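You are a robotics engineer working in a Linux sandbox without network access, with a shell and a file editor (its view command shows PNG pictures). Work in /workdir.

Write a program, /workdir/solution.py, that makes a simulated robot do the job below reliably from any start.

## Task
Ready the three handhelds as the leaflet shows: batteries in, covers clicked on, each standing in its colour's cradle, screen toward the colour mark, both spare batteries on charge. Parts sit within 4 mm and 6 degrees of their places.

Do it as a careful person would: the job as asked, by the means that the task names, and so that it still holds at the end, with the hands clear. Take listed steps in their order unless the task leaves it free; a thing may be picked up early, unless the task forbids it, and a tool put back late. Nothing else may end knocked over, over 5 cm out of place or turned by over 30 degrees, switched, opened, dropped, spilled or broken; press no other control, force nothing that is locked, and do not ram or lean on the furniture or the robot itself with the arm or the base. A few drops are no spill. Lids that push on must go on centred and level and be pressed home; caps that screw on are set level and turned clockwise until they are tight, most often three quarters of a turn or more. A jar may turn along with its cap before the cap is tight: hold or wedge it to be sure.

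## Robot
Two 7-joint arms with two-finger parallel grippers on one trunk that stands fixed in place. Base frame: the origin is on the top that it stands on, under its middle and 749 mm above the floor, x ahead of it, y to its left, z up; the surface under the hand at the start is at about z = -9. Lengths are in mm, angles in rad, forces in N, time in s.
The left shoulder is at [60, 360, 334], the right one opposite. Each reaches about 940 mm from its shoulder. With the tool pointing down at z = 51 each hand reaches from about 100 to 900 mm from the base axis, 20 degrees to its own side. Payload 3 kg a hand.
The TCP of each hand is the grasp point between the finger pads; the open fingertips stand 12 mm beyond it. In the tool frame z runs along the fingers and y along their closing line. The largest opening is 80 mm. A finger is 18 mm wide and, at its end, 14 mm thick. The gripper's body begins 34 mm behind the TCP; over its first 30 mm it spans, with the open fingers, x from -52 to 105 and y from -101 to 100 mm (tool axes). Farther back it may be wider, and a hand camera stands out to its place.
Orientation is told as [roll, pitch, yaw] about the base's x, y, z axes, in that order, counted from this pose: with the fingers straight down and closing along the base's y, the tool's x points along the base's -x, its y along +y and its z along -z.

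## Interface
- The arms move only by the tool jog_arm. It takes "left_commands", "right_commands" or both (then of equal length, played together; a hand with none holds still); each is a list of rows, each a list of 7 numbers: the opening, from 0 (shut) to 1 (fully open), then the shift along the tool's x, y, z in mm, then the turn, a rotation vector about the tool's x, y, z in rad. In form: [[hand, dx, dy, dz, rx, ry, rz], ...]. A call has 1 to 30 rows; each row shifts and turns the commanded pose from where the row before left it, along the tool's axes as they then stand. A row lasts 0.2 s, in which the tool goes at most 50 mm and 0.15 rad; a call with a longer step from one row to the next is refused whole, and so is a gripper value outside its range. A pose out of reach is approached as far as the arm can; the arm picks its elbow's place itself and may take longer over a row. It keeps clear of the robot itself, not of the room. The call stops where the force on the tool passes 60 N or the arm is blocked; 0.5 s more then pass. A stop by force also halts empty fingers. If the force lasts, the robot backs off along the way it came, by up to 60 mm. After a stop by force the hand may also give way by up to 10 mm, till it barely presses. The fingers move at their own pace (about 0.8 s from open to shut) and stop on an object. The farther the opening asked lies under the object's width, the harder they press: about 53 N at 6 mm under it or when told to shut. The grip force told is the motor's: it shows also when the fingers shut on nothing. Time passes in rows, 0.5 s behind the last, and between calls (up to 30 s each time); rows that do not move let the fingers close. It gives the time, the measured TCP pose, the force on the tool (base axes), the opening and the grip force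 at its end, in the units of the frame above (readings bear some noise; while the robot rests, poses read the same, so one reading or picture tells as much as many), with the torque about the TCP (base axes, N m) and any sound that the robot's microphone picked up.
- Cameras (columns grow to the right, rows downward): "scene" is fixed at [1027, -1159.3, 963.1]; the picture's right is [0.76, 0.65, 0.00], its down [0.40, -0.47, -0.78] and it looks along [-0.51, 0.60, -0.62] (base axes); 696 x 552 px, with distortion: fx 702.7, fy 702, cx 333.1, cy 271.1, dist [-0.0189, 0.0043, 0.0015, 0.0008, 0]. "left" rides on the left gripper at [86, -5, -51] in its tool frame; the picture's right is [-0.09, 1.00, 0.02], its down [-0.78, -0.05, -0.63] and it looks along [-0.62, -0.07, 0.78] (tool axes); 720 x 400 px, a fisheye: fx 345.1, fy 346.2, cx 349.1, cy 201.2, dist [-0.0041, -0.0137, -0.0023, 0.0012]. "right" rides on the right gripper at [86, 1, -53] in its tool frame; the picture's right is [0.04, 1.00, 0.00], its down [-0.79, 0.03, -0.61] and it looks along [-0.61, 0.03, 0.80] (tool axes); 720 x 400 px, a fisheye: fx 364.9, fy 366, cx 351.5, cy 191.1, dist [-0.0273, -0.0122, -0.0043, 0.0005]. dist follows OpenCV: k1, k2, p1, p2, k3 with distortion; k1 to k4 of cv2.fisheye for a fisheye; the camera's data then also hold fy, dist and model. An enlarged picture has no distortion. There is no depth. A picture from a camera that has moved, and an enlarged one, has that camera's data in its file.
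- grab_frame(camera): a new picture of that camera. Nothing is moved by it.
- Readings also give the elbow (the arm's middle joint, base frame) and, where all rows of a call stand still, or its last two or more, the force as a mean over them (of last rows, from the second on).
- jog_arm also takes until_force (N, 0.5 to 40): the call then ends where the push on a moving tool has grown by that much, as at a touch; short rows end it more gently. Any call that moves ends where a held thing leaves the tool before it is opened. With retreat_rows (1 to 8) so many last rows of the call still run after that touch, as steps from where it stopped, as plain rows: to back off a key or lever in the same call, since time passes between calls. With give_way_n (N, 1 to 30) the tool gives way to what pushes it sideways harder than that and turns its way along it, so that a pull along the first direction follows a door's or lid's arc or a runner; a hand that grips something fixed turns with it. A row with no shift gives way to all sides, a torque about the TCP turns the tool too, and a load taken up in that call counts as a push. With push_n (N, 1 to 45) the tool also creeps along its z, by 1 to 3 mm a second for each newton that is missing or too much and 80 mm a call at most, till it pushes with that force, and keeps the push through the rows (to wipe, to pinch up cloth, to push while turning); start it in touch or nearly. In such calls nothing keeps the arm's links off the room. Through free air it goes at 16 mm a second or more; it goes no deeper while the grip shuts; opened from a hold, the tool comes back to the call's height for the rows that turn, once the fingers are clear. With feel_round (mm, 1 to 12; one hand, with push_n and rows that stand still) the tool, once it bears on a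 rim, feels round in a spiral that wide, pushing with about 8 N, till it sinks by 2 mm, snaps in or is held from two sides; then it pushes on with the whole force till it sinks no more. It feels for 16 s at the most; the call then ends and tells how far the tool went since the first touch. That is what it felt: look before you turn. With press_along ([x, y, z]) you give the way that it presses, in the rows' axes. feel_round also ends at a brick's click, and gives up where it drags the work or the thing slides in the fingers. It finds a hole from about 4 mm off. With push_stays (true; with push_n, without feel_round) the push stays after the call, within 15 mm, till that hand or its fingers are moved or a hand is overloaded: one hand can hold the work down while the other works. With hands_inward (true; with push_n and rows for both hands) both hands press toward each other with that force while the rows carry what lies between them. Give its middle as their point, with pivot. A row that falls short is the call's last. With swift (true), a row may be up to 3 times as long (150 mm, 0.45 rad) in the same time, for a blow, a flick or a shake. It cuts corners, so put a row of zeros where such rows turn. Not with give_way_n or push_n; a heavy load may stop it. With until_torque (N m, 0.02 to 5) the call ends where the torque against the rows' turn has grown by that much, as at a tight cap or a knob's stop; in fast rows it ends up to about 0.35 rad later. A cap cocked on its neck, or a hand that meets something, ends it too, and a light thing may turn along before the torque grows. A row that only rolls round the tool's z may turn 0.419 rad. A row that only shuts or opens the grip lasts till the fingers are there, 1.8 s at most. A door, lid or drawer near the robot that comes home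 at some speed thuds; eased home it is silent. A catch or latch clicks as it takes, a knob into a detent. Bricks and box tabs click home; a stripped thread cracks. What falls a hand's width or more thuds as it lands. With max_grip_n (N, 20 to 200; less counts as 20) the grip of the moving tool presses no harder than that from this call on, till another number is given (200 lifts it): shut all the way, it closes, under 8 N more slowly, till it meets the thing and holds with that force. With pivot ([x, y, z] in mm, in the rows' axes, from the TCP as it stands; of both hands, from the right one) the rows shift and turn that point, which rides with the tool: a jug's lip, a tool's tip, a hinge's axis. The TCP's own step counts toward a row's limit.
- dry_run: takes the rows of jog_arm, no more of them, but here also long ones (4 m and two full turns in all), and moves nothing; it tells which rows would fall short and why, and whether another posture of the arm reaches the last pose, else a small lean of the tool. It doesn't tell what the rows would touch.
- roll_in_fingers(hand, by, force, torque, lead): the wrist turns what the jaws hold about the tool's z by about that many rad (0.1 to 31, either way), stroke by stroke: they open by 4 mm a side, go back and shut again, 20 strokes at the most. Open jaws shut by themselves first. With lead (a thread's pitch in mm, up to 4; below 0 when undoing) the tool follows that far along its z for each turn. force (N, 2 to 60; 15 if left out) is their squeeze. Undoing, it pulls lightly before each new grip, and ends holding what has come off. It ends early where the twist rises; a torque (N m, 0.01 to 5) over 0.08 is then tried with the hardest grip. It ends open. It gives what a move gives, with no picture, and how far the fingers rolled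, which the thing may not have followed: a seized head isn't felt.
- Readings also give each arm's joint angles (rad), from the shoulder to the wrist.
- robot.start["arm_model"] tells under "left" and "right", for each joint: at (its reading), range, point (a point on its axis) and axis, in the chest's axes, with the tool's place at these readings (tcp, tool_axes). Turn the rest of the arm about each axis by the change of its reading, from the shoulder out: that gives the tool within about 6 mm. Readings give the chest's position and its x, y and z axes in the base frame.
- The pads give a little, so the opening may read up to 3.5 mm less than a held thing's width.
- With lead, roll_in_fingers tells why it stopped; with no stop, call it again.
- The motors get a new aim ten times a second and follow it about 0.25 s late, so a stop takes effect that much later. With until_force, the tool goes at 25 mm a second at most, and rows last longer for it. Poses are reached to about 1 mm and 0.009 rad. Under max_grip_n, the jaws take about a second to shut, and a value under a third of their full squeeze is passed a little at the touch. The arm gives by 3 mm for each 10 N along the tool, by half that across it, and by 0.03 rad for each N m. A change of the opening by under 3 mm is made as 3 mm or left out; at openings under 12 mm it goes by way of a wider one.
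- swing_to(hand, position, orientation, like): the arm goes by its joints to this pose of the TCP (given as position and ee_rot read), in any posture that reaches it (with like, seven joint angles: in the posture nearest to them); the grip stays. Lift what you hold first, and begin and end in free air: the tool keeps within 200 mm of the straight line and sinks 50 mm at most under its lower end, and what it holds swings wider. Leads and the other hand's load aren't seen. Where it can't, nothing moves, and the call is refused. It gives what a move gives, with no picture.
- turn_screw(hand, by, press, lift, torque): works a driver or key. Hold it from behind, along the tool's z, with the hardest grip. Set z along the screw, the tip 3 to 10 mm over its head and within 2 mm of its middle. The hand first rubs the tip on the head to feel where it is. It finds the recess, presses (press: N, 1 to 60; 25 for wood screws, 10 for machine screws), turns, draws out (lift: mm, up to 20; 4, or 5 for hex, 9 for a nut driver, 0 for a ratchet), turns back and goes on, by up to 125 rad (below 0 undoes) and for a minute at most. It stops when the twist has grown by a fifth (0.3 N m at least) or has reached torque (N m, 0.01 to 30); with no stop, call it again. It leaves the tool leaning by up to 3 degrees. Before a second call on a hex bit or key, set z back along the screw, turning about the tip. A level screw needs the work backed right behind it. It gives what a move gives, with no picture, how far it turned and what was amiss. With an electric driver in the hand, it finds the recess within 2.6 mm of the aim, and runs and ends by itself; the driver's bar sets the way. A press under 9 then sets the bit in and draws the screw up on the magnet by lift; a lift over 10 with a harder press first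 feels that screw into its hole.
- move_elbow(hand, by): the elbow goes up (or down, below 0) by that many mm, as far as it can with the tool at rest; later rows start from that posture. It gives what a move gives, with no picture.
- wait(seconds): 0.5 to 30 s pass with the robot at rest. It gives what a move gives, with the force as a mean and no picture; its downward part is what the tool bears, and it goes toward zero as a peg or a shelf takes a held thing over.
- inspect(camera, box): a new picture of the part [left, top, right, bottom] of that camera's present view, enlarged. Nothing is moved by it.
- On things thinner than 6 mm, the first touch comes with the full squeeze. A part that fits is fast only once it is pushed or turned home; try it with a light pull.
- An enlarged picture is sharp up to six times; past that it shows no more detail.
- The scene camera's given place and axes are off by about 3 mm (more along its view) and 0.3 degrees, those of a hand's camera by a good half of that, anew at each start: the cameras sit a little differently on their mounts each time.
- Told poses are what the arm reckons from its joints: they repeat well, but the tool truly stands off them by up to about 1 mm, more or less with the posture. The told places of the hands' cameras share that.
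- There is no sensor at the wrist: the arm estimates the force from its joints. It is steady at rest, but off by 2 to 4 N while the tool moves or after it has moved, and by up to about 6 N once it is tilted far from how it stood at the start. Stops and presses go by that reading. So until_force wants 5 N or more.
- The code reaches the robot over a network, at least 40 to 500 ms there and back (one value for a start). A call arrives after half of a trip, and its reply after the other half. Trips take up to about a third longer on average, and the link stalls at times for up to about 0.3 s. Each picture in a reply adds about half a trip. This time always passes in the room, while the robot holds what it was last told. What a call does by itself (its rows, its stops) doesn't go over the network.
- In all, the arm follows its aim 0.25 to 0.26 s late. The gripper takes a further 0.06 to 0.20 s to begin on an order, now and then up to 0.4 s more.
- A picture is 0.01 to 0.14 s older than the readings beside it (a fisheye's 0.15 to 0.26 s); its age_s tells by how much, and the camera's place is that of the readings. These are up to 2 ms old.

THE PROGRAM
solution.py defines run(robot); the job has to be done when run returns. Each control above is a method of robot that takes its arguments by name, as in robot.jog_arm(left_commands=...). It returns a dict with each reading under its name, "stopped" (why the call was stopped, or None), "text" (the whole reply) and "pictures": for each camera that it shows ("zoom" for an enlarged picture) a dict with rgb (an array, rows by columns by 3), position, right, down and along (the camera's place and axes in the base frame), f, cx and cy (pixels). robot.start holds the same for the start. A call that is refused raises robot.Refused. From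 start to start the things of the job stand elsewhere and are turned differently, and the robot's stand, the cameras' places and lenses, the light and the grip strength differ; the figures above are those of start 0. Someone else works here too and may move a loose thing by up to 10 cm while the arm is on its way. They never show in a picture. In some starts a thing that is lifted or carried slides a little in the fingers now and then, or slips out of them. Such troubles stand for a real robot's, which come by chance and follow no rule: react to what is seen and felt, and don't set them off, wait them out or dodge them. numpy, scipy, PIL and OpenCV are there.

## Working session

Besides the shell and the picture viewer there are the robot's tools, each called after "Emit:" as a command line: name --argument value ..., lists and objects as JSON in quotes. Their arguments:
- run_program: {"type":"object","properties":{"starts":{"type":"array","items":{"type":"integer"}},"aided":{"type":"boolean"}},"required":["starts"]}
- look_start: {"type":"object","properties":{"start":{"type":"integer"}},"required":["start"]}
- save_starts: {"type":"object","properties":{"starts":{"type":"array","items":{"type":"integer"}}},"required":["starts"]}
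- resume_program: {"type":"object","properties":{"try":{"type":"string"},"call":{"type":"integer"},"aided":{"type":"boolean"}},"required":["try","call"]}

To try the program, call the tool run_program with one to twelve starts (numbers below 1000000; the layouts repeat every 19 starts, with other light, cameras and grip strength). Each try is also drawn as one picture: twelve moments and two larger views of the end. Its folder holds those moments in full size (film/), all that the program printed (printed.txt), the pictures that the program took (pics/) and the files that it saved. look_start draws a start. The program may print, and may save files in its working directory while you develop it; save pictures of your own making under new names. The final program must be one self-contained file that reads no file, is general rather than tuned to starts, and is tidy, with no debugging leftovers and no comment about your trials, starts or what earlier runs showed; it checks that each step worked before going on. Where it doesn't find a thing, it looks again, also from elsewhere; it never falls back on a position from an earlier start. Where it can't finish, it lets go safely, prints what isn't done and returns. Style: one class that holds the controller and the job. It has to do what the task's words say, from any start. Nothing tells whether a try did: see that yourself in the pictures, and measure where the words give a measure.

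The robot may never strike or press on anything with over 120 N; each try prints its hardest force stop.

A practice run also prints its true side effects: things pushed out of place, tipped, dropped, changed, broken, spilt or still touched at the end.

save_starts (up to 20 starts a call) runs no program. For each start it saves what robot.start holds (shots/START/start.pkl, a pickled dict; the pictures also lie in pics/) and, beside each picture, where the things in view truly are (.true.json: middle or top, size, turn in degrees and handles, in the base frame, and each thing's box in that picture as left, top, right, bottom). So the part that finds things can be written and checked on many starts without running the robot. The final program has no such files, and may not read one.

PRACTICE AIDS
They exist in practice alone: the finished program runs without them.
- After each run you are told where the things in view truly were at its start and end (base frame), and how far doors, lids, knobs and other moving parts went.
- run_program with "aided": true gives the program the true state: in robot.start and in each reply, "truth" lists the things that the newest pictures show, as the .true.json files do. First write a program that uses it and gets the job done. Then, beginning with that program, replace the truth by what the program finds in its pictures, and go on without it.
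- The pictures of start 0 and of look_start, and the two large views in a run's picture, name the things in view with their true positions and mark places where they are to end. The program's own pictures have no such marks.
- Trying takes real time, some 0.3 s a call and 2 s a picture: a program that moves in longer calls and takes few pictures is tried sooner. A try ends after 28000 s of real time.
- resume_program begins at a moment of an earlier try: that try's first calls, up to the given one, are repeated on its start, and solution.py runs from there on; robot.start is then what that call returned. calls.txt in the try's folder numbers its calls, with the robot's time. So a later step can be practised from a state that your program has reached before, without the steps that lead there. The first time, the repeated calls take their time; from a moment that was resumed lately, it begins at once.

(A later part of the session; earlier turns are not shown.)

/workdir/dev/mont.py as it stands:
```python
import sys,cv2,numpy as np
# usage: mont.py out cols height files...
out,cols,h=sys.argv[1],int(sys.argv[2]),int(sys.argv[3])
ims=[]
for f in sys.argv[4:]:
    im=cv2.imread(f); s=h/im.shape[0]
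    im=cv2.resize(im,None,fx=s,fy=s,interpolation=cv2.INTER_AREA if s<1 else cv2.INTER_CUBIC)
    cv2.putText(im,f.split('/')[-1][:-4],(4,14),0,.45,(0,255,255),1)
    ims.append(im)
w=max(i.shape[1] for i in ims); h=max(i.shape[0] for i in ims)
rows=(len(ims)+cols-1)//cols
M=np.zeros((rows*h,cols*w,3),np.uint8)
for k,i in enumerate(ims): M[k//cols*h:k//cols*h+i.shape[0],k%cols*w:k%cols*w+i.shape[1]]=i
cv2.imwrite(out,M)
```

```bash
cd /workdir && cat src/a_head.py src/b_robot_const.py src/c_shapes.py src/g_look.py
```

```text
"""Readies three handhelds: batteries in, covers on, into their cradles, spares on charge.

Lengths are in mm, angles in rad, forces in N. A pose is a 4 x 4 matrix in the base frame.
"""
import itertools
from contextlib import suppress
from types import SimpleNamespace

import cv2
import numpy as np
from scipy.spatial.transform import Rotation

LOG = open("log.txt", "w", buffering=1); np.set_printoptions(suppress=True, linewidth=200)  # DEV
def log(*words): print(*words, file=LOG)  # DEV
def dump(*data, count=[0]):  # DEV
    import pickle; count[0] += 1; thing, seen, view, spreads, blocks = data  # DEV
    lens = {**view.lens, "rgb": cv2.imencode(".jpg", view.lens["rgb"], [1, 97])[1]}  # DEV
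    pickle.dump((thing, altered(seen, edges=None), altered(view, rgb=None, lens=lens), spreads, blocks), open(f"fit{count[0]:03d}.pkl", "wb")); return count[0]  # DEV
# ---------------------------------------------------------------- the robot's shape

SIDE = {"left": -1.0, "right": 1.0}  # the left arm is the right one's mirror image
OTHER = {"left": "right", "right": "left"}
UPPER_ARM = np.array([82.5, 0.0, 316.0])
FOREARM = np.array([-82.5, 0.0, 384.0])
WRIST = np.array([-88.0, 0.0, 207.0])
FULL_OPENING = 80.0
SELF_GAP = 21.0  # about this near to itself the robot stops
LEVERS = np.array([1.0, 1.2, 1.0, 1.0, 0.6, 0.6, 0.3])  # how much each joint's turn moves the hand
FOLDED = np.array([(swivel, -0.9, 0.0, 2.15, 0.0, 1.89, -0.3) for swivel in (-0.5, 0.0, -1.0, 0.5)])  # out of the way

# Balls (x, y, z, radius) that cover the right arm, in the frames after joints 1 to 6.
LINK_BALLS = [
    np.array(balls, float) for balls in (
        [(0, 0, -314, 59), (0, 0, -242, 70), (0, 0, -193, 68), (0, 0, -150, 60), (0, -30, -80, 60), (0, -72, 0, 56),
         (0, 0, 0, 60), (0, 72, 0, 56)],
        [(0, 30, 80, 60), (0, 0, 160, 60), (0, 0, 230, 60)],
        [(-50, 25, -45, 58), (0, 55, 0, 56), (0, -55, 0, 56)],
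        [(-50, -25, 45, 58), (-82, 0, 95, 60), (-82, 0, 160, 60)],
        [(0, 45, -175, 48), (0, 80, -120, 36), (0, 90, -65, 38), (0, 72, 0, 58), (0, 0, 0, 54)],
        [(-88, 0, -35, 50), (-88, 0, 15, 50), (-88, 0, 70, 48)])]
COLUMN, UPPER, MOVING, LOWER = slice(0, 8), slice(0, 11), slice(8, None), slice(18, None)  # ranges of these balls
PALM_BALLS = np.array(
    [(x, y, -42, 8) for x in (-11, 11) for y in np.linspace(-93, 93, 13)]
    + [(0, y, -75, 31) for y in np.linspace(-72, 72, 6)]
    + [(-48, y, z, 4) for y in (-12, 12) for z in np.linspace(-52, -81, 6)]
    + [(-15, -60, -115, 35), (0, 75, -105, 25), (62, 0, -72, 14)], float)
FINGER_BALLS = np.array(  # y counts from the pad's face
    [(x, y, z, 2) for x in (-7, 0, 7) for y in (2, 12) for z in (10, 2)]
    + [(0, 8, -6, 9), (0, 13, -16, 9), (0, 17, -26, 10)], float)

# ---------------------------------------------------------------- the things' shapes

COLOURS = {
    "table": (128, 128, 128), "grey": (120, 124, 132), "white": (195, 195, 195), "dark": (52, 53, 57),
    "hole": (70, 72, 75), "green": (40, 105, 60), "gold": (185, 140, 35), "any": (np.nan,) * 3,
    "red": (155, 48, 40), "yellow": (185, 150, 30), "blue": (40, 72, 155)}
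HUES = {"red": (-40, 26), "yellow": (26, 75), "gold": (20, 75), "green": (95, 180), "blue": (190, 270)}
BODY_COLOURS = ("red", "yellow", "blue")
TONE_AXES = np.array([(0.25, 0.25, 0.25), (0.71, -0.71, 0), (0.41, 0.41, -0.82)], np.float32).T

# A shape is a list of boxes: colour, x from and to, y from and to, z from and to, edge rounding.
# All things share one scale, which is measured. A part's x runs from its gold end or its foot,
# and its z points up as it lies. A handheld's origin is under the middle of its bay.
# The dock's x runs from the colour marks to the back, and its origin is under the middle cradle.
BATTERY_SEAT, COVER_SEAT, DOCK_SEAT, DOCK_TOP = 12.0, 13.9, 12.5, 39.5
CRADLES, SLOTS = (90.4, 0.0, -90.4), (-165.8, -226.2)
SHAPES = {
    "handheld": [
        ("body", -66.1, -29.2, -28, 28, 0.1, 22, 1.6), ("body", 29.2, 89.2, -28, 28, 0.1, 22, 1.6),
        ("dark", -29.2, 29.2, -28, 28, 0.1, 12, 0.6), ("dark", 48, 88.2, -22, 22, 22, 27.5, 1.4),
        *(("dark", *x, *y, 12, 22, 0.6) for x in ((-29.2, -12.2), (12.2, 29.2)) for y in ((-28, -18.9), (18.9, 28))),
        ("gold", -27.9, -19, -17.2, 17.2, 12, 12.1, 0), ("dark", 89.2, 89.25, -15.2, 15.2, 7.2, 19, 0),
        ("dark", -29, 80.3, -23.1, 23.1, 0.05, 0.1, 0), ("white", -25.6, 4.2, -19.6, 19.6, 0, 0.05, 0)],
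    "battery": [
        ("green", -18.4, 28, -18, 18, 0, 12, 1.3), ("gold", -28, -18.4, -18, 18, 0, 12, 1.3),
        ("white", -13.1, 23.1, -15.1, 15.1, 12, 12.05, 0), ("white", -13.1, 23.1, -15.1, 15.1, -0.05, 0, 0)],
    "cover": [
        ("dark", -36, 36, -25, 25, 7.7, 13.7, 0.85),
        *(("dark", -11, 11, *y, 0, 7.7, 0.85) for y in ((-24.8, -19.5), (19.5, 24.8)))],
    "dock": [
        ("grey", -35.2, 35.2, -263, 136, 0, DOCK_TOP, 0),
        *(("hole", -12, 12, y - 29, y + 29, DOCK_TOP, DOCK_TOP + 0.05, 0) for y in CRADLES),
        *(("hole", -6.8, 6.8, y - 18.9, y + 18.9, DOCK_TOP, DOCK_TOP + 0.05, 0) for y in SLOTS)],
    "marks": [("body", -32.15, -17.2, -28, 28, DOCK_TOP, DOCK_TOP + 0.05, 0), ("body", -35.25, -35.2, -28, 28, 12, 33.7, 0)],
    "tabletop": [],
    "fingertips": [  # wide open, in the tool's frame; no edges are looked for around the colour "any"
        ("any", -8.8, 8.8, -40, 40, -5.5, 9.4, 0),
        *(("dark", -8.8, 8.8, *y, -5.5, 9.4, 0) for y in ((-49, -40), (40, 49))),
        *(("any", -8.8, 8.8, *y, -20, -5.5, 0) for y in ((-54, -46), (46, 54)))],
}

# How far a thing may be from where it is expected: along its axes, about them, and in size.
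ON_TABLE = (8, 8, 0, 0, 0, 0.15, 0)
SEEN_CLOSELY = (6, 6, 1.5, 0, 0, 0.1, 0)
TUMBLED = (10, 10, 10, 0.2, 0.2, 0.2, 0)
FIXED = (3, 3, 1.5, 0, 0, 0.001, 0)
LEANING = (2, 2, 3, 0.02, 0.08, 0.03, 0)
IN_SEAT = (2, 1.5, 2, 0.02, 0.05, 0.03, 0)
IN_FINGERS = (6, 2, 6, 0.005, 0.15, 0.005, 0)

HOVER = 70.0  # the hand looks from this height before it takes or places a part

    # ------------------------------------------------------------ looking

    def view(self, camera, points=None):
        """A new picture; with points, an enlarged one of the square around them."""
        lens = self.lenses[camera]
        if points is None:
            picture = self.robot.grab_frame(camera=camera)["pictures"][camera]
        else:
            size = np.array(lens["rgb"].shape[1::-1])
            pose = self.tool(camera) @ self.mount[camera] if camera in SIDE else camera_pose(lens)
            pixels = project(lens, pose, points)
            pixels = np.clip(pixels[(pixels > -1e3).all(1)] if pixels.max() > 0 else [size / 2], 0, size)
            side = int(np.clip(np.ptp(pixels, axis=0).max() + 50, 120, size.min()))
            corner = np.clip((pixels.min(0) + pixels.max(0) - side) / 2, 0, size - side).astype(int)
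            picture = self.robot.inspect(camera=camera, box=np.r_[corner, corner + side].tolist())["pictures"]["zoom"]
        return new_view(picture, camera_pose(picture) @ self.mount_error[camera], self.robot_blocks())

    def start_view(self, camera):
        return new_view(self.lenses[camera], camera_pose(self.lenses[camera]) @ self.mount_error[camera])

    def robot_blocks(self):
        """The robot and what it holds, as blocks that hide things from the cameras."""
        blocks = list(STAND)
        for hand in SIDE:
            tool, half = self.tool(hand), self.reading[hand + "_opening"] / 2
            centres, radii, _, _ = self.body_balls(hand, self.joints(hand), FINGER_BALLS)
            blocks += [(frame(centre), np.full(3, 0.85 * radius)) for centre, radius in zip(centres, radii)]
            blocks.append(block(tool, (-22, -102, -100), (22, 102, -33)))
            for finger in (tool, tool @ frame(rotation=turn(2, np.pi))):
                blocks += [block(finger, (-10, half - 3, -7), (10, half + 16, 11)),
                           block(finger, (-11, half + 4, -34), (11, half + 28, -4))]
        return blocks

    def screens(self, thing, view, *ignored):
        """The other things as blocks that may hide a thing in a view. A cover doesn't show against dark ones either."""
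        others = self.placed(thing, *ignored)
        blocks = [piece for other in others for piece in blocks_of(other)]
        blocks += [hull_of(part, 2) for part in self.parts if part.hand and part is not thing]
        if thing.kind == "cover":
            darks = PLATES + [piece for other in others for piece in blocks_of(other, ["dark"])]
            blocks += [veil(view.camera[:3, 3], pose, half + 2) for pose, half in darks]
        return blocks

    def look_at(self, point, distance, hands=tuple(SIDE), yaws=(0, 1.57, -1.57), tilts=(0.5, 0.1)):
        """Takes a hand's camera to a place from which it sees the point. Returns that hand."""
        blocks, hands = self.obstacles(), [hand for hand in hands if not self.held(OTHER[hand])]
        for away in (distance, 1.35 * distance):
            options = []
            for hand, yaw, tilt in itertools.product(hands, yaws, tilts):
                rotation = self.dock.pose[:3, :3] @ turn(2, yaw) @ turn(1, tilt) @ DOWN
                pose = frame(point - rotation @ carry(self.mount[hand], (0, -0.08 * away, away)), rotation)
                cost = self.reach_cost(hand, [pose], self.tool_balls(hand, FULL_OPENING, self.held(hand)), blocks, 30)
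                options.append((cost + np.dot(gap(pose, self.tool(hand)), (0.001, 0.3)) - tilt, hand, pose))
            cost, hand, pose = min(options, key=lambda option: option[0])
            if np.isfinite(cost):
                self.go(hand, [pose], blocks)
                self.call("wait", seconds=0.8)
                return hand
        raise Setback("no hand can look there")

    def get_bearings(self):
        """Finds the dock, and from it the table's height, the things' size and the limits of the room."""
        for hand in SIDE:
            self.glide(hand, raised(self.aim[hand], max(420 - self.aim[hand][2, 3], 1)))
        self.find_dock()
        pose = self.dock.pose
        self.walls = [block(pose, (330, -2e3, -100), (900, 2e3, 2e3)),
                      *(block(pose, (-900, near, -100), (900, far, 340)) for near, far in ((-2e3, -850), (850, 2e3)))]
        self.leaflet = [block(pose @ frame((45, 0, 0), turn(1, 0.55)), (0, -450, 0), (150, 450, 380))]  # until measured
        for hand in SIDE:
            room = clearance(link_frames(hand, FOLDED)[-1][1][:, None], 0, self.walls)
            self.parking[hand] = FOLDED[np.minimum(room, 160).argmax()]
        for hand in sorted(SIDE, key=lambda hand: -SIDE[hand] * middle_of(self.dock)[1]):
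            self.look_at((pose[0, 3] - 170, pose[1, 3] - 250 * SIDE[hand], 0), 400, [hand])
            self.calibrate(hand)
        self.measure_dock()
        self.measure_leaflet()

    def find_dock(self):
        def views():
            yield from map(self.start_view, self.lenses)
            for hand in SIDE:
                yield self.view(hand)
                self.park(hand)
                yield self.view(hand)
                yield self.view("scene")

        for view in views():
            for pose in spot(self.dock, view, frame((0, 0, self.table)), (400, 0), 700, 2):
                dock = fit(altered(self.dock, pose=pose), [view], (10, 10, 0, 0, 0, 0.1, 0.05), (10, 6, 4, 3))
                log(f"dock {dock.pose[:3, 3].round(1)} s {dock.scale:.3f} sup {dock.support:.2f} cov {dock.coverage:.2f}")  # DEV
                if dock.support > 0.5 and dock.coverage > 0.6:
                    self.dock.pose, self.dock.scale, self.dock.found = dock.pose, dock.scale, True
                    return
        raise Setback("the dock is nowhere to be seen")

    def calibrate(self, hand):
        """Corrects the place of a hand's camera by where it sees the open fingertips."""
        views = [new_view(picture, self.mount[hand]) for picture in (self.lenses[hand], self.view(hand).lens)]
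        guesses = [new_thing("fingertips", pose=frame((x, 0, z))) for z in (0, -4, 4) for x in (0, -2.5, 2.5)]
        tips = best_fit(fit(guess, [view], (4, 4, 4, 0, 0, 0, 0), (5, 3, 1.5, 0.7)) for view in views for guess in guesses)
        log(f"tips {hand} {tips.pose[:3, 3].round(2)} sup {tips.support:.2f} cov {tips.coverage:.2f}")  # DEV
        if tips.support > 0.7 and tips.coverage > 0.35:
            error = inverse(self.mount[hand]) @ inverse(tips.pose) @ self.mount[hand]
            self.mount[hand], self.mount_error[hand] = self.mount[hand] @ error, self.mount_error[hand] @ error

    def measure_dock(self):
        views, hands, overviews = [], tuple(SIDE), [self.view("scene", points_of(self.dock, self.dock.pose))]
        for y in (-165, 45):
            hands = [self.look_at(carry(self.dock.pose, (0, y, DOCK_TOP)), 210, hands, (0,), (0.3,))]
            views.append(self.view(hands[0], points_of(self.dock, self.dock.pose)))
        guesses = [altered(self.dock, pose=self.dock.pose @ frame(shift)) for shift in (0, *circle(0, 12, 6))]
        dock = best_fit(fit(guess, views, (10, 10, 8, 0, 0, 0.03, 0.03), (14, 10, 6, 4, 2, 1, 0.7)) for guess in guesses)
        log(f"dock {dock.pose[:3, 3].round(1)} s {dock.scale:.4f} sup {dock.support:.2f} cov {dock.coverage:.2f}")  # DEV
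        if dock.support < 0.6:
            raise Setback("the dock doesn't look as expected")
        self.dock.pose, self.dock.scale, self.table = dock.pose, dock.scale, dock.pose[2, 3]
        view = self.view("scene", points_of(dock, dock.pose))
        overviews += [view, self.start_view("scene")]
        seen = best_fit(fit(dock, [overview], (15, 15, 10, 0, 0, 0.01, 0), (20, 14, 10, 6, 4, 2)) for overview in overviews)
        log(f"scene off {(seen.pose - dock.pose)[:3, 3].round(1)} sup {seen.support:.2f} cov {seen.coverage:.2f}")  # DEV
        if seen.support > 0.6 and seen.coverage > 0.4:
            self.mount_error["scene"] = inverse(camera_pose(view.lens)) @ dock.pose @ inverse(seen.pose) @ view.camera
        low, high = bounds(dock)
        self.walls.append(block(dock.pose, (-12, low[1] - 20, 0), (12, high[1] + 20, 8)))  # its screw lugs

    def measure_leaflet(self):
        """Finds the plane and the extent of the leaflet's print from two pictures taken side by side."""
        dock = self.dock.pose
        nominal = dock @ frame((130, 600, 0), turn(1, -0.96) @ turn(2, -np.pi / 2))
        for y in (-50, -200, 100):
            hand = self.look_at(carry(dock, (200, y, 130)), 470, yaws=(0,), tilts=(0.0, -0.2, 0.2))
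            views = [self.view(hand)]
            self.glide(hand, self.aim[hand] @ frame((0, -40 * SIDE[hand], 0)), rest=5)
            points = stereo_points(views + [self.view(hand)], nominal, (1200, 520))
            local = carry(inverse(dock), points)
            points = points[(local[:, 0] > 50) & (local[:, 0] < 450) & (local[:, 2] > 25) & (local[:, 2] < 380)]
            if len(points) < 60:
                continue
            triples = self.random.choice(points, (200, 3))
            normals = unit(np.cross(triples[:, 1] - triples[:, 0], triples[:, 2] - triples[:, 0]))
            near = np.abs(np.einsum("tpi,ti->tp", points - triples[:, :1], normals)) < 6
            points = points[near[(near.sum(1) * np.abs(normals).max(1).round(3).astype(bool)).argmax()]]
            points = points[(np.linalg.norm(points[:, None] - points, axis=2) < 50).sum(1) > 3]
            if len(points) < 50:
                continue
            normal = np.linalg.svd(points - points.mean(0), full_matrices=False)[2][2]
            normal *= np.sign(normal[2])
            along = unit(np.cross((0, 0, 1), normal))
            sheet = frame(points.mean(0), np.c_[along, np.cross(normal, along), normal])
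            local = carry(inverse(sheet), points)
            low, high = local.min(0) - 30, local.max(0) + 30
            self.leaflet = [block(sheet, (low[0], -500, -200), (high[0], high[1], 3))]
            log("leaflet", len(points), normal.round(2), carry(sheet, [(x, v, 0) for v in ((self.table - sheet[2, 3]) / sheet[2, 1], high[1]) for x in (low[0], high[0])]).round().tolist())  # DEV
            return

    def search(self, view, middle, radius):
        """Looks for the missing parts in a view, within a square of the table."""
        for name in dict.fromkeys(part.name for part in self.parts if not part.found):
            missing = [part for part in self.parts if part.name == name and not part.found]
            model, fits = missing[0], []
            for pose in spot(model, view, frame((0, 0, self.table)), middle, radius, 2 * len(missing) + 4):
                if self.room_around(model, pose) > -9:
                    fits.append(fit(altered(model, pose=pose), [view], ON_TABLE, (8, 5, 3, 2), self.screens(model, view)))
            for seen in sorted(fits, key=lambda seen: -seen.support * seen.coverage):
                log(f"  spot {name} {middle_of(seen).round()} sup {seen.support:.2f} cov {seen.coverage:.2f}") if seen.support > 0.45 and self.room_around(model, seen.pose) > -4 else None  # DEV
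                sure = seen.support > 0.7 and seen.support ** 2 * seen.coverage > 0.38
                if missing and sure and self.room_around(model, seen.pose) > -5:
                    part = missing.pop(0)
                    part.pose, part.found, part.resting, part.host = seen.pose, True, True, None

    def sightings(self, part, view, middle, radius):
        """Fits of a part that may lie on any face, and aslant on top of anything; the likeliest first."""
        blocks, fits = self.screens(part, view), []
        solids = self.obstacles(*self.parts) + [piece for other in self.placed(part) for piece in blocks_of(other)]

        def add(pose, resting):
            spreads = upended(ON_TABLE, pose) if resting else TUMBLED
            seen = fit(altered(part, pose=pose, resting=resting), [view], spreads, (10, 7, 5, 3, 2, 1), blocks)
            inner = np.vstack([carry(pose, half * list(itertools.product((-0.6, 0, 0.6), repeat=3)))
                               for pose, half in blocks_of(seen)])
            if seen.coverage > 0.4 and (clearance(inner[:, None], 0, solids) < 0).mean() < 0.15:
                fits.append(seen)
                fits.sort(key=lambda seen: -seen.support - 0.1 * seen.coverage - 0.11 * seen.resting)

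        for rest in rests(part):
            for pose in spot(part, view, raised(rest, self.table), middle, radius, 4):
                add(pose, True)
            for height in (10, 35) if abs(rest[2, 2]) > 0.5 else ():
                for pose in spot(part, view, raised(rest, self.table + height), middle, radius, 4):
                    add(pose, False)
        for seen in [seen for seen in fits if seen.resting][:2]:
            add(raised(seen.pose, 6), False)
        for seen, tilt in itertools.product([seen for seen in fits if not seen.resting][:3], circle(0, 0.4, 4)):
            add(seen.pose @ frame(rotation=spin(tilt)), False)
        return fits

    def examine(self, part, glimpses):
        """Looks closely at the first two places where a part seems to lie, to tell whether and how it does."""
        places = []
        for glimpse in glimpses:
            if glimpse.support > 0.45 and all(np.linalg.norm(middle_of(glimpse) - place) > 45 for place in places):
                places.append(middle_of(glimpse))
        for place in places[:2]:
            view = self.view(self.look_at(place, 190 + place[2] - self.table), circle(place, 110))
            fits = self.sightings(part, view, place, 40)
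            fits and log(f"  examine {part.name} {middle_of(fits[0]).round()} up {fits[0].pose[2, :3].round(2)} resting {fits[0].resting} sup {fits[0].support:.2f} cov {fits[0].coverage:.2f} [{dump(part, fits[0], view, TUMBLED, self.screens(part, view))}]")  # DEV
            if fits and fits[0].support > (0.7 if fits[0].resting else 0.63):
                part.pose, part.found, part.resting, part.host = fits[0].pose, True, fits[0].resting, None
                return

    def room_around(self, part, pose):
        """How far a part at a pose on the table would stay from everything else."""
        points = points_of(part, pose, 12)
        points[:, 2] = self.table + 11
        return clearance(points, 0, self.obstacles(part)[1:] + [(pose, half + (0, 0, 20)) for pose, half in self.hulls(part)])

    def find_missing(self):
        """Looks over the table until all parts are found: first where they were, then widely, then closely.

        A part that was lost, or that a whole round doesn't find, may have tumbled; it is looked for in any pose.
        """
        doubtful = [part for part in self.parts if not part.found and part.pose is not None]
        wide = [(carry(self.dock.pose, (-140, y, 0)), 470) for y in (-60, -420, 300)]
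        places = [(middle_of(part), 330) for part in doubtful] + wide
        places += [(carry(self.dock.pose, (x, y, 0)), 330) for y in range(-650, 560, 240) for x in (-340, -130, 80)]
        for (count, (middle, distance)), camera in itertools.product(enumerate(places + wide), ("scene", "hand")):
            if all(part.found for part in self.parts) or self.fallen_parts():  # a fallen part may hide another
                return
            middle, radius = np.array((*middle[:2], self.table)), 0.6 * distance
            missing = [part for part in (doubtful if count < len(places) else self.parts) if not part.found]
            with suppress(Setback):
                view = self.view(self.look_at(middle, distance) if camera == "hand" else camera, circle(middle, radius))
                log("search", camera, middle.round())  # DEV
                self.search(view, middle, radius + 60)
                for part in missing:
                    if part.found or camera == "hand":
                        self.examine(part, [altered(part, support=1)] if part.found
                                     else self.sightings(part, view, middle, radius + 60))
        self.parts = [part for part in self.parts if part.found]  # the job goes on without the others

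    def measure(self, thing, view, spreads=SEEN_CLOSELY, ignored=(), guesses=()):
        """Updates the pose of a thing from a close view. Returns whether it is there, or else at one of the guessed poses."""
        blocks = self.screens(thing, view, *ignored)
        seen = fit(thing, [view], spreads, (5, 3, 1.5, 0.8), blocks)
        for guess in (thing.pose, *guesses):
            if seen.support < 0.85:
                other = fit(altered(thing, pose=guess), [view], spreads, (14, 10, 6, 3, 1.5, 0.8)[guess is not thing.pose:], blocks)
                seen = other if other.support > seen.support + 0.05 and other.coverage > 0.6 * seen.coverage else seen
        change = inverse(thing.pose) @ seen.pose; log(f"  see {thing.name} d {change[:3, 3].round(2)} r {(1000 * rotvec(change[:3, :3])).round()} sup {seen.support:.2f} cov {seen.coverage:.2f} [{dump(thing, seen, view, spreads, blocks)}]")  # DEV
        there = seen.support > (0.7 if thing.resting else 0.5) and seen.coverage > 0.1
        if there:
            thing.pose = seen.pose
        return there

    def measure_load(self, part, view=None):
        """Updates how a part sits in the fingers, where it may have swivelled. Returns whether it was seen there."""
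        tool = self.tool(part.hand)
        part.pose = tool @ part.in_hand
        swivels = sorted(0.15 * (np.arange(-10, 11) if part.kind == "handheld" else np.arange(-2, 3)), key=abs)
        seen = self.measure(part, view or self.view(part.hand, points_of(part, part.pose)), IN_FINGERS,
                            guesses=[tool @ frame(rotation=turn(1, angle)) @ part.in_hand for angle in swivels])
        part.in_hand = inverse(tool) @ part.pose
        return seen

    def confirm(self, part, hand):
        """Measures a part with the hand that hovers over it, and checks on its neighbours."""
        spreads = upended(SEEN_CLOSELY, part.pose) if part.resting else TUMBLED
        part.found = self.measure(part, self.view(hand, points_of(part, part.pose)), spreads)
        if part.resting and abs(level_frame(part)[2, 3] - self.table) > 7:
            part.found = False
        if not (self.review(self.view(hand), middle_of(part), part) and part.found):
            raise Setback(f"the {part.name} or a part near it has been moved")

    def review(self, view, middle, *ignored):
        """Checks that the loose parts around a point still lie where they did. Returns whether they all do."""
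        near = [part for part in self.loose_parts()
                if part.resting and not among(part, ignored) and np.linalg.norm((middle_of(part) - middle)[:2]) < 260]
        for part in near:
            seen = fit(part, [view], upended(ON_TABLE, part.pose), (7, 4, 2), self.screens(part, view))
            if seen.coverage > 0.7 and seen.support > 0.7:
                part.pose = seen.pose
            elif seen.coverage > 0.5 and seen.support < 0.35:
                log(f"  gone {part.name} sup {seen.support:.2f} cov {seen.coverage:.2f}")  # DEV
                part.found = False
        return all(part.found for part in near)
```

```bash
cd /workdir && cat src/e_vision.py
```

```text
# ---------------------------------------------------------------- pictures

def camera_pose(lens):
    return frame(lens["position"], Rotation.from_matrix(np.c_[lens["right"], lens["down"], lens["along"]]).as_matrix())


def project(lens, camera, points):
    """The pixels of points for a lens at a pose. Points outside its field go far off the picture."""
    x, y, z = np.moveaxis(carry(inverse(camera), points), -1, 0)
    radius = np.hypot(x, y) + 1e-9
    angle = np.arctan2(radius, z)
    k = lens.get("dist", np.zeros(5))
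    if lens.get("model") == "fisheye":
        stretch = angle * (1 + sum(k[i] * angle ** (2 * i + 2) for i in range(4))) / radius
        a, b = x * stretch, y * stretch
    else:
        x, y = x / np.maximum(z, 1e-3), y / np.maximum(z, 1e-3)
        square = x * x + y * y
        stretch = 1 + k[0] * square + k[1] * square ** 2 + k[4] * square ** 3
        a = x * stretch + 2 * k[2] * x * y + k[3] * (square + 2 * x * x)
        b = y * stretch + 2 * k[3] * x * y + k[2] * (square + 2 * y * y)
    pixels = np.stack([lens["f"] * a + lens["cx"], lens.get("fy", lens["f"]) * b + lens["cy"]], -1)
    return np.where((angle < 1.05)[..., None], pixels, -1e4)


def sample(image, pixels):
    """An image's values at pixels of shape (rows, columns, 2); NaN outside it."""
    pixels = pixels.astype(np.float32)
    return cv2.remap(image, pixels[..., 0], pixels[..., 1], cv2.INTER_LINEAR, borderValue=(np.nan,) * 4)


def tone(rgb):
    """Brightness and two colour components on a log scale, where a change of light is a mere shift."""
    return np.log(np.asarray(rgb, np.float32) + 8) @ TONE_AXES


def entry(low, high, eye, ways):
    """Where rays from an eye enter boxes, as multiples of the rays' vectors; infinity for a miss."""
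    ways = np.where(np.abs(ways) < 1e-9, 1e-9, ways)[:, None]
    near, far = (low - eye) / ways, (high - eye) / ways
    enter, leave = np.minimum(near, far).max(2), np.maximum(near, far).min(2)
    return np.where((enter <= leave) & (enter > 0), enter, np.inf)


def hidden(eye, points, blocks):
    """Which points lie behind one of the blocks."""
    behind = np.zeros(len(points), bool)
    for pose, half in blocks:
        local = inverse(pose)
        behind |= entry(-half, half, carry(local, eye), (points - eye) @ pose[:3, :3])[:, 0] < 1
    return behind


def veil(eye, pose, half):
    """A small copy of a block right before an eye: it hides whatever is seen against that block."""
    return frame(0.9 * (eye - pose[:3, 3])) @ pose, 0.1 * half


def outline(shape, own, eye, spacing):
    """Points where an eye sees the colour change along the edges of a shape's first own boxes, in the shape's frame.

    Gives the points, their edges' directions, the way outward, and the boxes seen inside and
    outside of them (-1 for the background).
    """
    sizes = np.array([box[1:] for box in shape])
    low, high, rounding = sizes[:, 0:6:2], sizes[:, 1:6:2], sizes[:, 6]
    points, alongs, corners, owners = [], [], [], []
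    for owner, axis, first, second in itertools.product(range(own), range(3), (-1, 1), (-1, 1)):
        corner = np.roll((0, first, second), axis)
        anchor = np.where(corner > 0, high[owner], low[owner])
        length = high[owner, axis] - low[owner, axis] - 2 * rounding[owner] - 2
        if ((eye - anchor) * corner > 0).sum() == 1 and length > 1:
            count = int(np.ceil(length / spacing))
            along = np.eye(3)[axis]
            points.append(anchor + np.outer(rounding[owner] + 1 + (np.arange(count) + 0.5) * length / count, along))
            alongs, corners, owners = alongs + [along] * count, corners + [corner] * count, owners + [owner] * count
    points, alongs, corners, owners = np.vstack(points), np.array(alongs), np.array(corners), np.array(owners)
    outward = unit(np.cross(alongs, points - eye))
    outward *= np.sign((outward * corners).sum(1))[:, None]
    seen = []
    for offset in (-0.8, 0.5, 1.6):
        depths = entry(low, high, eye, points + offset * outward - eye)
        seen.append(np.where(np.isfinite(depths.min(1)), depths.argmin(1), -1))
    colours = np.array([box[0] for box in shape] + ["table"])
    keep = (seen[0] == owners) & (colours[seen[1]] != colours[owners]) & (colours[seen[1]] == colours[seen[2]])
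    points = points + rounding[owners, None] * (outward - corners)
    return points[keep], alongs[keep], outward[keep], owners[keep], seen[1][keep]


def find_edges(view, thing, reach, blocks=()):
    """Looks, within reach mm of a thing's expected edges, for the colour steps that belong there."""
    eye, shape = view.camera[:3, 3], thing.shape + thing.attached
    local, along, outward, inner, outer = outline(shape, len(thing.shape), carry(inverse(thing.pose), eye) / thing.scale, 1.5)
    tones = tone([COLOURS[box[0]] for box in shape] + [COLOURS["table"]])
    expected = tones[inner] - tones[outer]
    points = carry(thing.pose, local * thing.scale)
    pixels, ahead, beside = (project(view.lens, view.camera, points + way @ thing.pose[:3, :3].T)
                             for way in (0 * along, along, outward))
    normals = unit(ahead - pixels) @ ((0, 1), (-1, 0))
    density = ((beside - pixels) * normals).sum(1)  # pixels for a mm
    normals, density = normals * np.sign(density)[:, None], np.abs(density)
    keep = (density > 0.05) & ((pixels > 6) & (pixels < np.array(view.rgb.shape[1::-1]) - 7)).all(1)
    distinct = np.linalg.norm(expected, axis=1) > 0.2
    keep &= distinct & ~hidden(eye, points, blocks)
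    edges = SimpleNamespace(view=view, local=local[keep], normals=normals[keep], density=density[keep],
                            pixels=pixels[keep], found=np.zeros(keep.sum(), bool), count=distinct.sum())
    if not keep.any():
        return edges
    span = int(np.clip(reach * np.median(edges.density), 2, 90))
    offsets = np.arange(-span - 5, span + 6)
    profiles = sample(view.rgb, edges.pixels[:, None] + offsets[:, None] * edges.normals[:, None])
    levels, way = tone(profiles), unit(expected[keep])[:, None]
    steps = (levels[:, 2:-8] + levels[:, 3:-7] - levels[:, 7:-3] - levels[:, 8:-2]) / 2
    match = (steps * way).sum(2)
    match = np.nan_to_num(match - 0.4 * np.linalg.norm(steps - match[..., None] * way, axis=2))
    match /= np.linalg.norm(expected[keep], axis=1)[:, None]
    best = (np.tanh(1.5 * match) * (1 - 0.3 * np.abs(offsets[5:-5]) / span)).argmax(1)
    rows = np.arange(len(best))
    window = np.nan_to_num(profiles[rows[:, None], best[:, None] + np.arange(1, 10)])
    slopes = (np.diff(window, axis=1) * unit(window[:, -2] - window[:, 1])[:, None]).sum(2)
    slopes = np.maximum(slopes - 0.4 * slopes.max(1, keepdims=True), 0) + 1e-6
    shift = offsets[best + 5] + slopes @ (np.arange(8) - 3.5) / slopes.sum(1)
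    edges.pixels = edges.pixels + shift[:, None] * edges.normals
    edges.found = match[rows, best] > 0.22
    return edges


def edge_errors(edges, pose, scale):
    """How far, in mm, the edges found lie from those of a thing at this pose and of this size."""
    pixels = project(edges.view.lens, edges.view.camera, carry(pose, edges.local * scale))
    return ((pixels - edges.pixels) * edges.normals).sum(1) / edges.density


def settle(errors, start, spreads, tolerance, rounds=4):
    """Robust least squares by Gauss-Newton steps. Each unknown is held to zero by its spread; 0 fixes it."""
    values, spreads = np.array(start, float), np.array(spreads, float)
    free = np.flatnonzero(spreads)
    for _ in range(rounds):
        now = errors(values)
        slopes = np.array([(errors(values + 1e-3 * spreads * (np.arange(len(values)) == i)) - now) * 1e3 for i in free])
        weights = 1 / (1 + (now / tolerance) ** 2) ** 2 / (4 * tolerance ** 2)
        step = np.linalg.solve(slopes * weights @ slopes.T + np.eye(len(free)),
                               slopes @ (weights * now) + values[free] / spreads[free])
        values[free] -= step * spreads[free]
    return values


def fit(thing, views, spreads, reaches, blocks=()):
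    """A copy of a thing, moved so that its edges lie on those in the views.

    spreads tells how far it may be off: along and about its own axes, and in size. The copy's
    coverage is the share of its edges that should be in sight, and support the share of those that are there.
    """
    fitted, values = altered(thing), np.zeros(7)

    def placed(values):
        return thing.pose @ frame(values[:3], spin(values[3:6])), thing.scale * (1 + values[6])

    def errors(values):
        return np.concatenate([edge_errors(edges, *placed(values))[edges.found] for edges in fitted.edges])

    for reach in reaches:
        fitted.edges = [find_edges(view, fitted, reach, [*blocks, *view.blocks]) for view in views]
        pixel = 1 / np.median(np.concatenate([edges.density for edges in fitted.edges] + [[1.0]]))
        values = settle(errors, values, spreads, max(0.4 * reach, 0.6 * pixel))
        fitted.pose, fitted.scale = placed(values)
    expected = sum(len(edges.found) for edges in fitted.edges)
    close = (np.abs(errors(values)) < max(0.7, 1.2 * pixel)).sum()
    fitted.support, fitted.coverage = close / max(expected, 1), expected / max(sum(edges.count for edges in fitted.edges), 1)
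    return fitted


def best_fit(fits):
    return max(fits, key=lambda seen: seen.support * seen.coverage)


def colour_maps(view, corner, counts, height, cell):
    """A view laid on a level grid: for each colour, how much each cell looks like it."""
    cells = np.moveaxis(np.indices(counts), 0, -1) * cell + corner
    points = np.dstack([cells, np.full(counts, height)])
    rgb = sample(view.rgb, project(view.lens, view.camera, points))
    unseen = np.isnan(rgb[..., 0])
    hue, saturation, value = cv2.split(cv2.cvtColor(np.nan_to_num(rgb) / view.grey, cv2.COLOR_RGB2HSV))
    vivid = np.clip((saturation * value / (value + 0.1) - 0.2) / 0.12, 0, 1)
    maps = {name: vivid * ((hue - low) % 360 < high - low) for name, (low, high) in HUES.items()}
    maps["dark"] = (1 - vivid) * np.clip((0.74 - value) / 0.24, 0, 1)
    maps["hole"] = (1 - vivid) * np.clip((0.9 - value) / 0.3, 0, 1)
    maps["table"] = maps["grey"] = maps["white"] = 1 - vivid - maps["dark"]
    return {name: np.where(unseen, np.float32(0.3), likeness) for name, likeness in maps.items()}


def top_points(thing, rest):
    """Points on and closely around a thing that rests at a pose, grouped by the colour seen from above."""
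    shape = thing.shape + thing.attached
    sizes = np.array([box[1:7] for box in shape]) * thing.scale
    corners = points_of(thing, rest)
    grid = np.array(list(itertools.product(*(np.arange(corners[:, i].min() - 13, corners[:, i].max() + 14, 2.0)
                                             for i in (0, 1)), [0.0])))
    eye = carry(inverse(rest), (0, 0, 1e5))
    depths = entry(sizes[:, 0::2], sizes[:, 1::2], eye, carry(inverse(rest), grid) - eye)
    hit = np.isfinite(depths.min(1))
    grid[:, 2] = np.where(hit, 1e5 * (1 - depths.min(1)), corners[:, 2].mean())
    colours = np.where(hit, np.array([box[0] for box in shape])[depths.argmin(1)], "table")
    beside = np.maximum(corners.min(0) - grid, grid - corners.max(0))[:, :2].max(1)
    groups = {name: grid[(colours == name) & (hit | (beside > 4))] for name in sorted(set(colours))}
    return {name: np.random.default_rng(0).permutation(points)[:36] for name, points in groups.items()}


def spot(thing, view, rest, middle, radius, most):
    """Likely poses of a thing within a square of the table, best first, judged by colours alone."""
    cell, eye, groups = 2.0, view.camera[:3, 3], top_points(thing, rest)
    if thing.kind == "handheld":
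        groups.pop("gold", None)  # the bay's wall may hide it
    key = next(name for name in (thing.colour, "green", "yellow", "dark") if name in groups)
    centre = groups[key].mean(0)
    border = radius + max(np.abs(points[:, :2] - centre[:2]).max() for points in groups.values()) + 40
    corner, count = np.array(middle[:2]) - border, int(2 * border / cell)
    maps = colour_maps(view, corner, (count, count), centre[2], cell)
    spread = int(np.linalg.norm(groups[key][:, :2] - centre[:2], axis=1).mean() * 2.5 / cell) | 1
    nearby = cv2.blur((maps[key] > 0.5).astype(np.float32), (spread, spread))[::2, ::2]
    seeds = np.argwhere(nearby > (0.6 if key == "dark" else 0.06)) * 2 * cell + corner
    seeds = seeds[(np.abs(seeds - middle[:2]) < radius).all(1)].astype(np.float32)
    yaws = np.linspace(0, 2 * np.pi, 120 if thing.kind == "dock" else 36, endpoint=False)
    scores = np.ones((len(yaws), len(seeds)))
    for row, yaw in enumerate(yaws):
        alive = np.arange(len(seeds))
        for name, points in reversed(groups.items()):
            offsets = ((points - centre) @ turn(2, yaw).T)[:, :2]
            stretch = ((centre[2] - eye[2]) / (points[:, 2] - eye[2]))[:, None]
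            index = (((seeds[alive, None] + offsets - eye[:2]) * stretch + eye[:2] - corner) / cell + 0.5).astype(int)
            scores[row, alive] *= maps[name].take(index[..., 0] * count + index[..., 1], mode="clip").mean(1)
            alive = alive[scores[row, alive] > 0.5 ** len(groups)]
    best, poses = scores.max(0, initial=0) ** (1 / len(groups)), []
    while len(poses) < most and best.max(initial=0) > (0.75 if key == "dark" else 0.5):
        seed = best.argmax()
        poses.append(frame((*seeds[seed], 0), turn(2, yaws[scores[:, seed].argmax()])) @ frame((*-centre[:2], 0)) @ rest)
        best[np.linalg.norm(seeds - seeds[seed], axis=1) < 25] = 0
    return poses


def new_view(picture, camera, blocks=()):
    """A picture with its camera's pose, the blocks that hide parts of it, and the colour of its grey."""
    rgb = cv2.GaussianBlur(picture["rgb"].astype(np.float32), (0, 0), 0.7)
    pixels = rgb[::4, ::4].reshape(-1, 3)
    pixels = pixels[(pixels.min(1) > 0.65 * pixels.max(1)) & (pixels.sum(1) > 0.6 * np.median(pixels.sum(1)))]
    return SimpleNamespace(lens=picture, camera=camera, rgb=rgb, blocks=list(blocks), grey=np.median(pixels, axis=0))


def stereo_points(views, plane, size):
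    """Points of a pattern that two views show near a plane, which spans size along its x and y."""
    grid = carry(plane, np.dstack([*np.meshgrid(*map(np.arange, size)), np.zeros(size[::-1])]))
    flat = [np.nan_to_num(sample(view.rgb, project(view.lens, view.camera, grid)).mean(2)) for view in views]
    flat = [np.clip(128 * image / (cv2.GaussianBlur(image, (0, 0), 8) + 1), 0, 255).astype(np.uint8) for image in flat]
    first = cv2.goodFeaturesToTrack(flat[0], 1500, 0.01, 5)
    second, followed, _ = cv2.calcOpticalFlowPyrLK(*flat, first, None, winSize=(15, 15))
    back = cv2.calcOpticalFlowPyrLK(*flat[::-1], second, None, winSize=(15, 15))[0]
    sure = (followed[:, 0] > 0) & (np.linalg.norm(back - first, axis=2)[:, 0] < 0.5)
    eyes = [view.camera[:3, 3] for view in views]
    rays = [unit(carry(plane, np.pad(spots[sure, 0], ((0, 0), (0, 1)))) - eye) for spots, eye in zip((first, second), eyes)]
    across = np.cross(*rays)
    depths = (np.cross(eyes[1] - eyes[0], rays[1]) * across).sum(1) / (across ** 2).sum(1)
    return (eyes[0] + depths[:, None] * rays[0])[np.abs(unit(across) @ (eyes[1] - eyes[0])) < 1]
```

```bash
cd /workdir && P=runs/034_start106/pics; python3 dev/mont.py dev/a.png 3 400 $P/000_scene.png $P/015_zoom.png $P/018_zoom.png $P/022_zoom.png $P/023_zoom.png $P/024_left.png
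```

```text
(no output)
```

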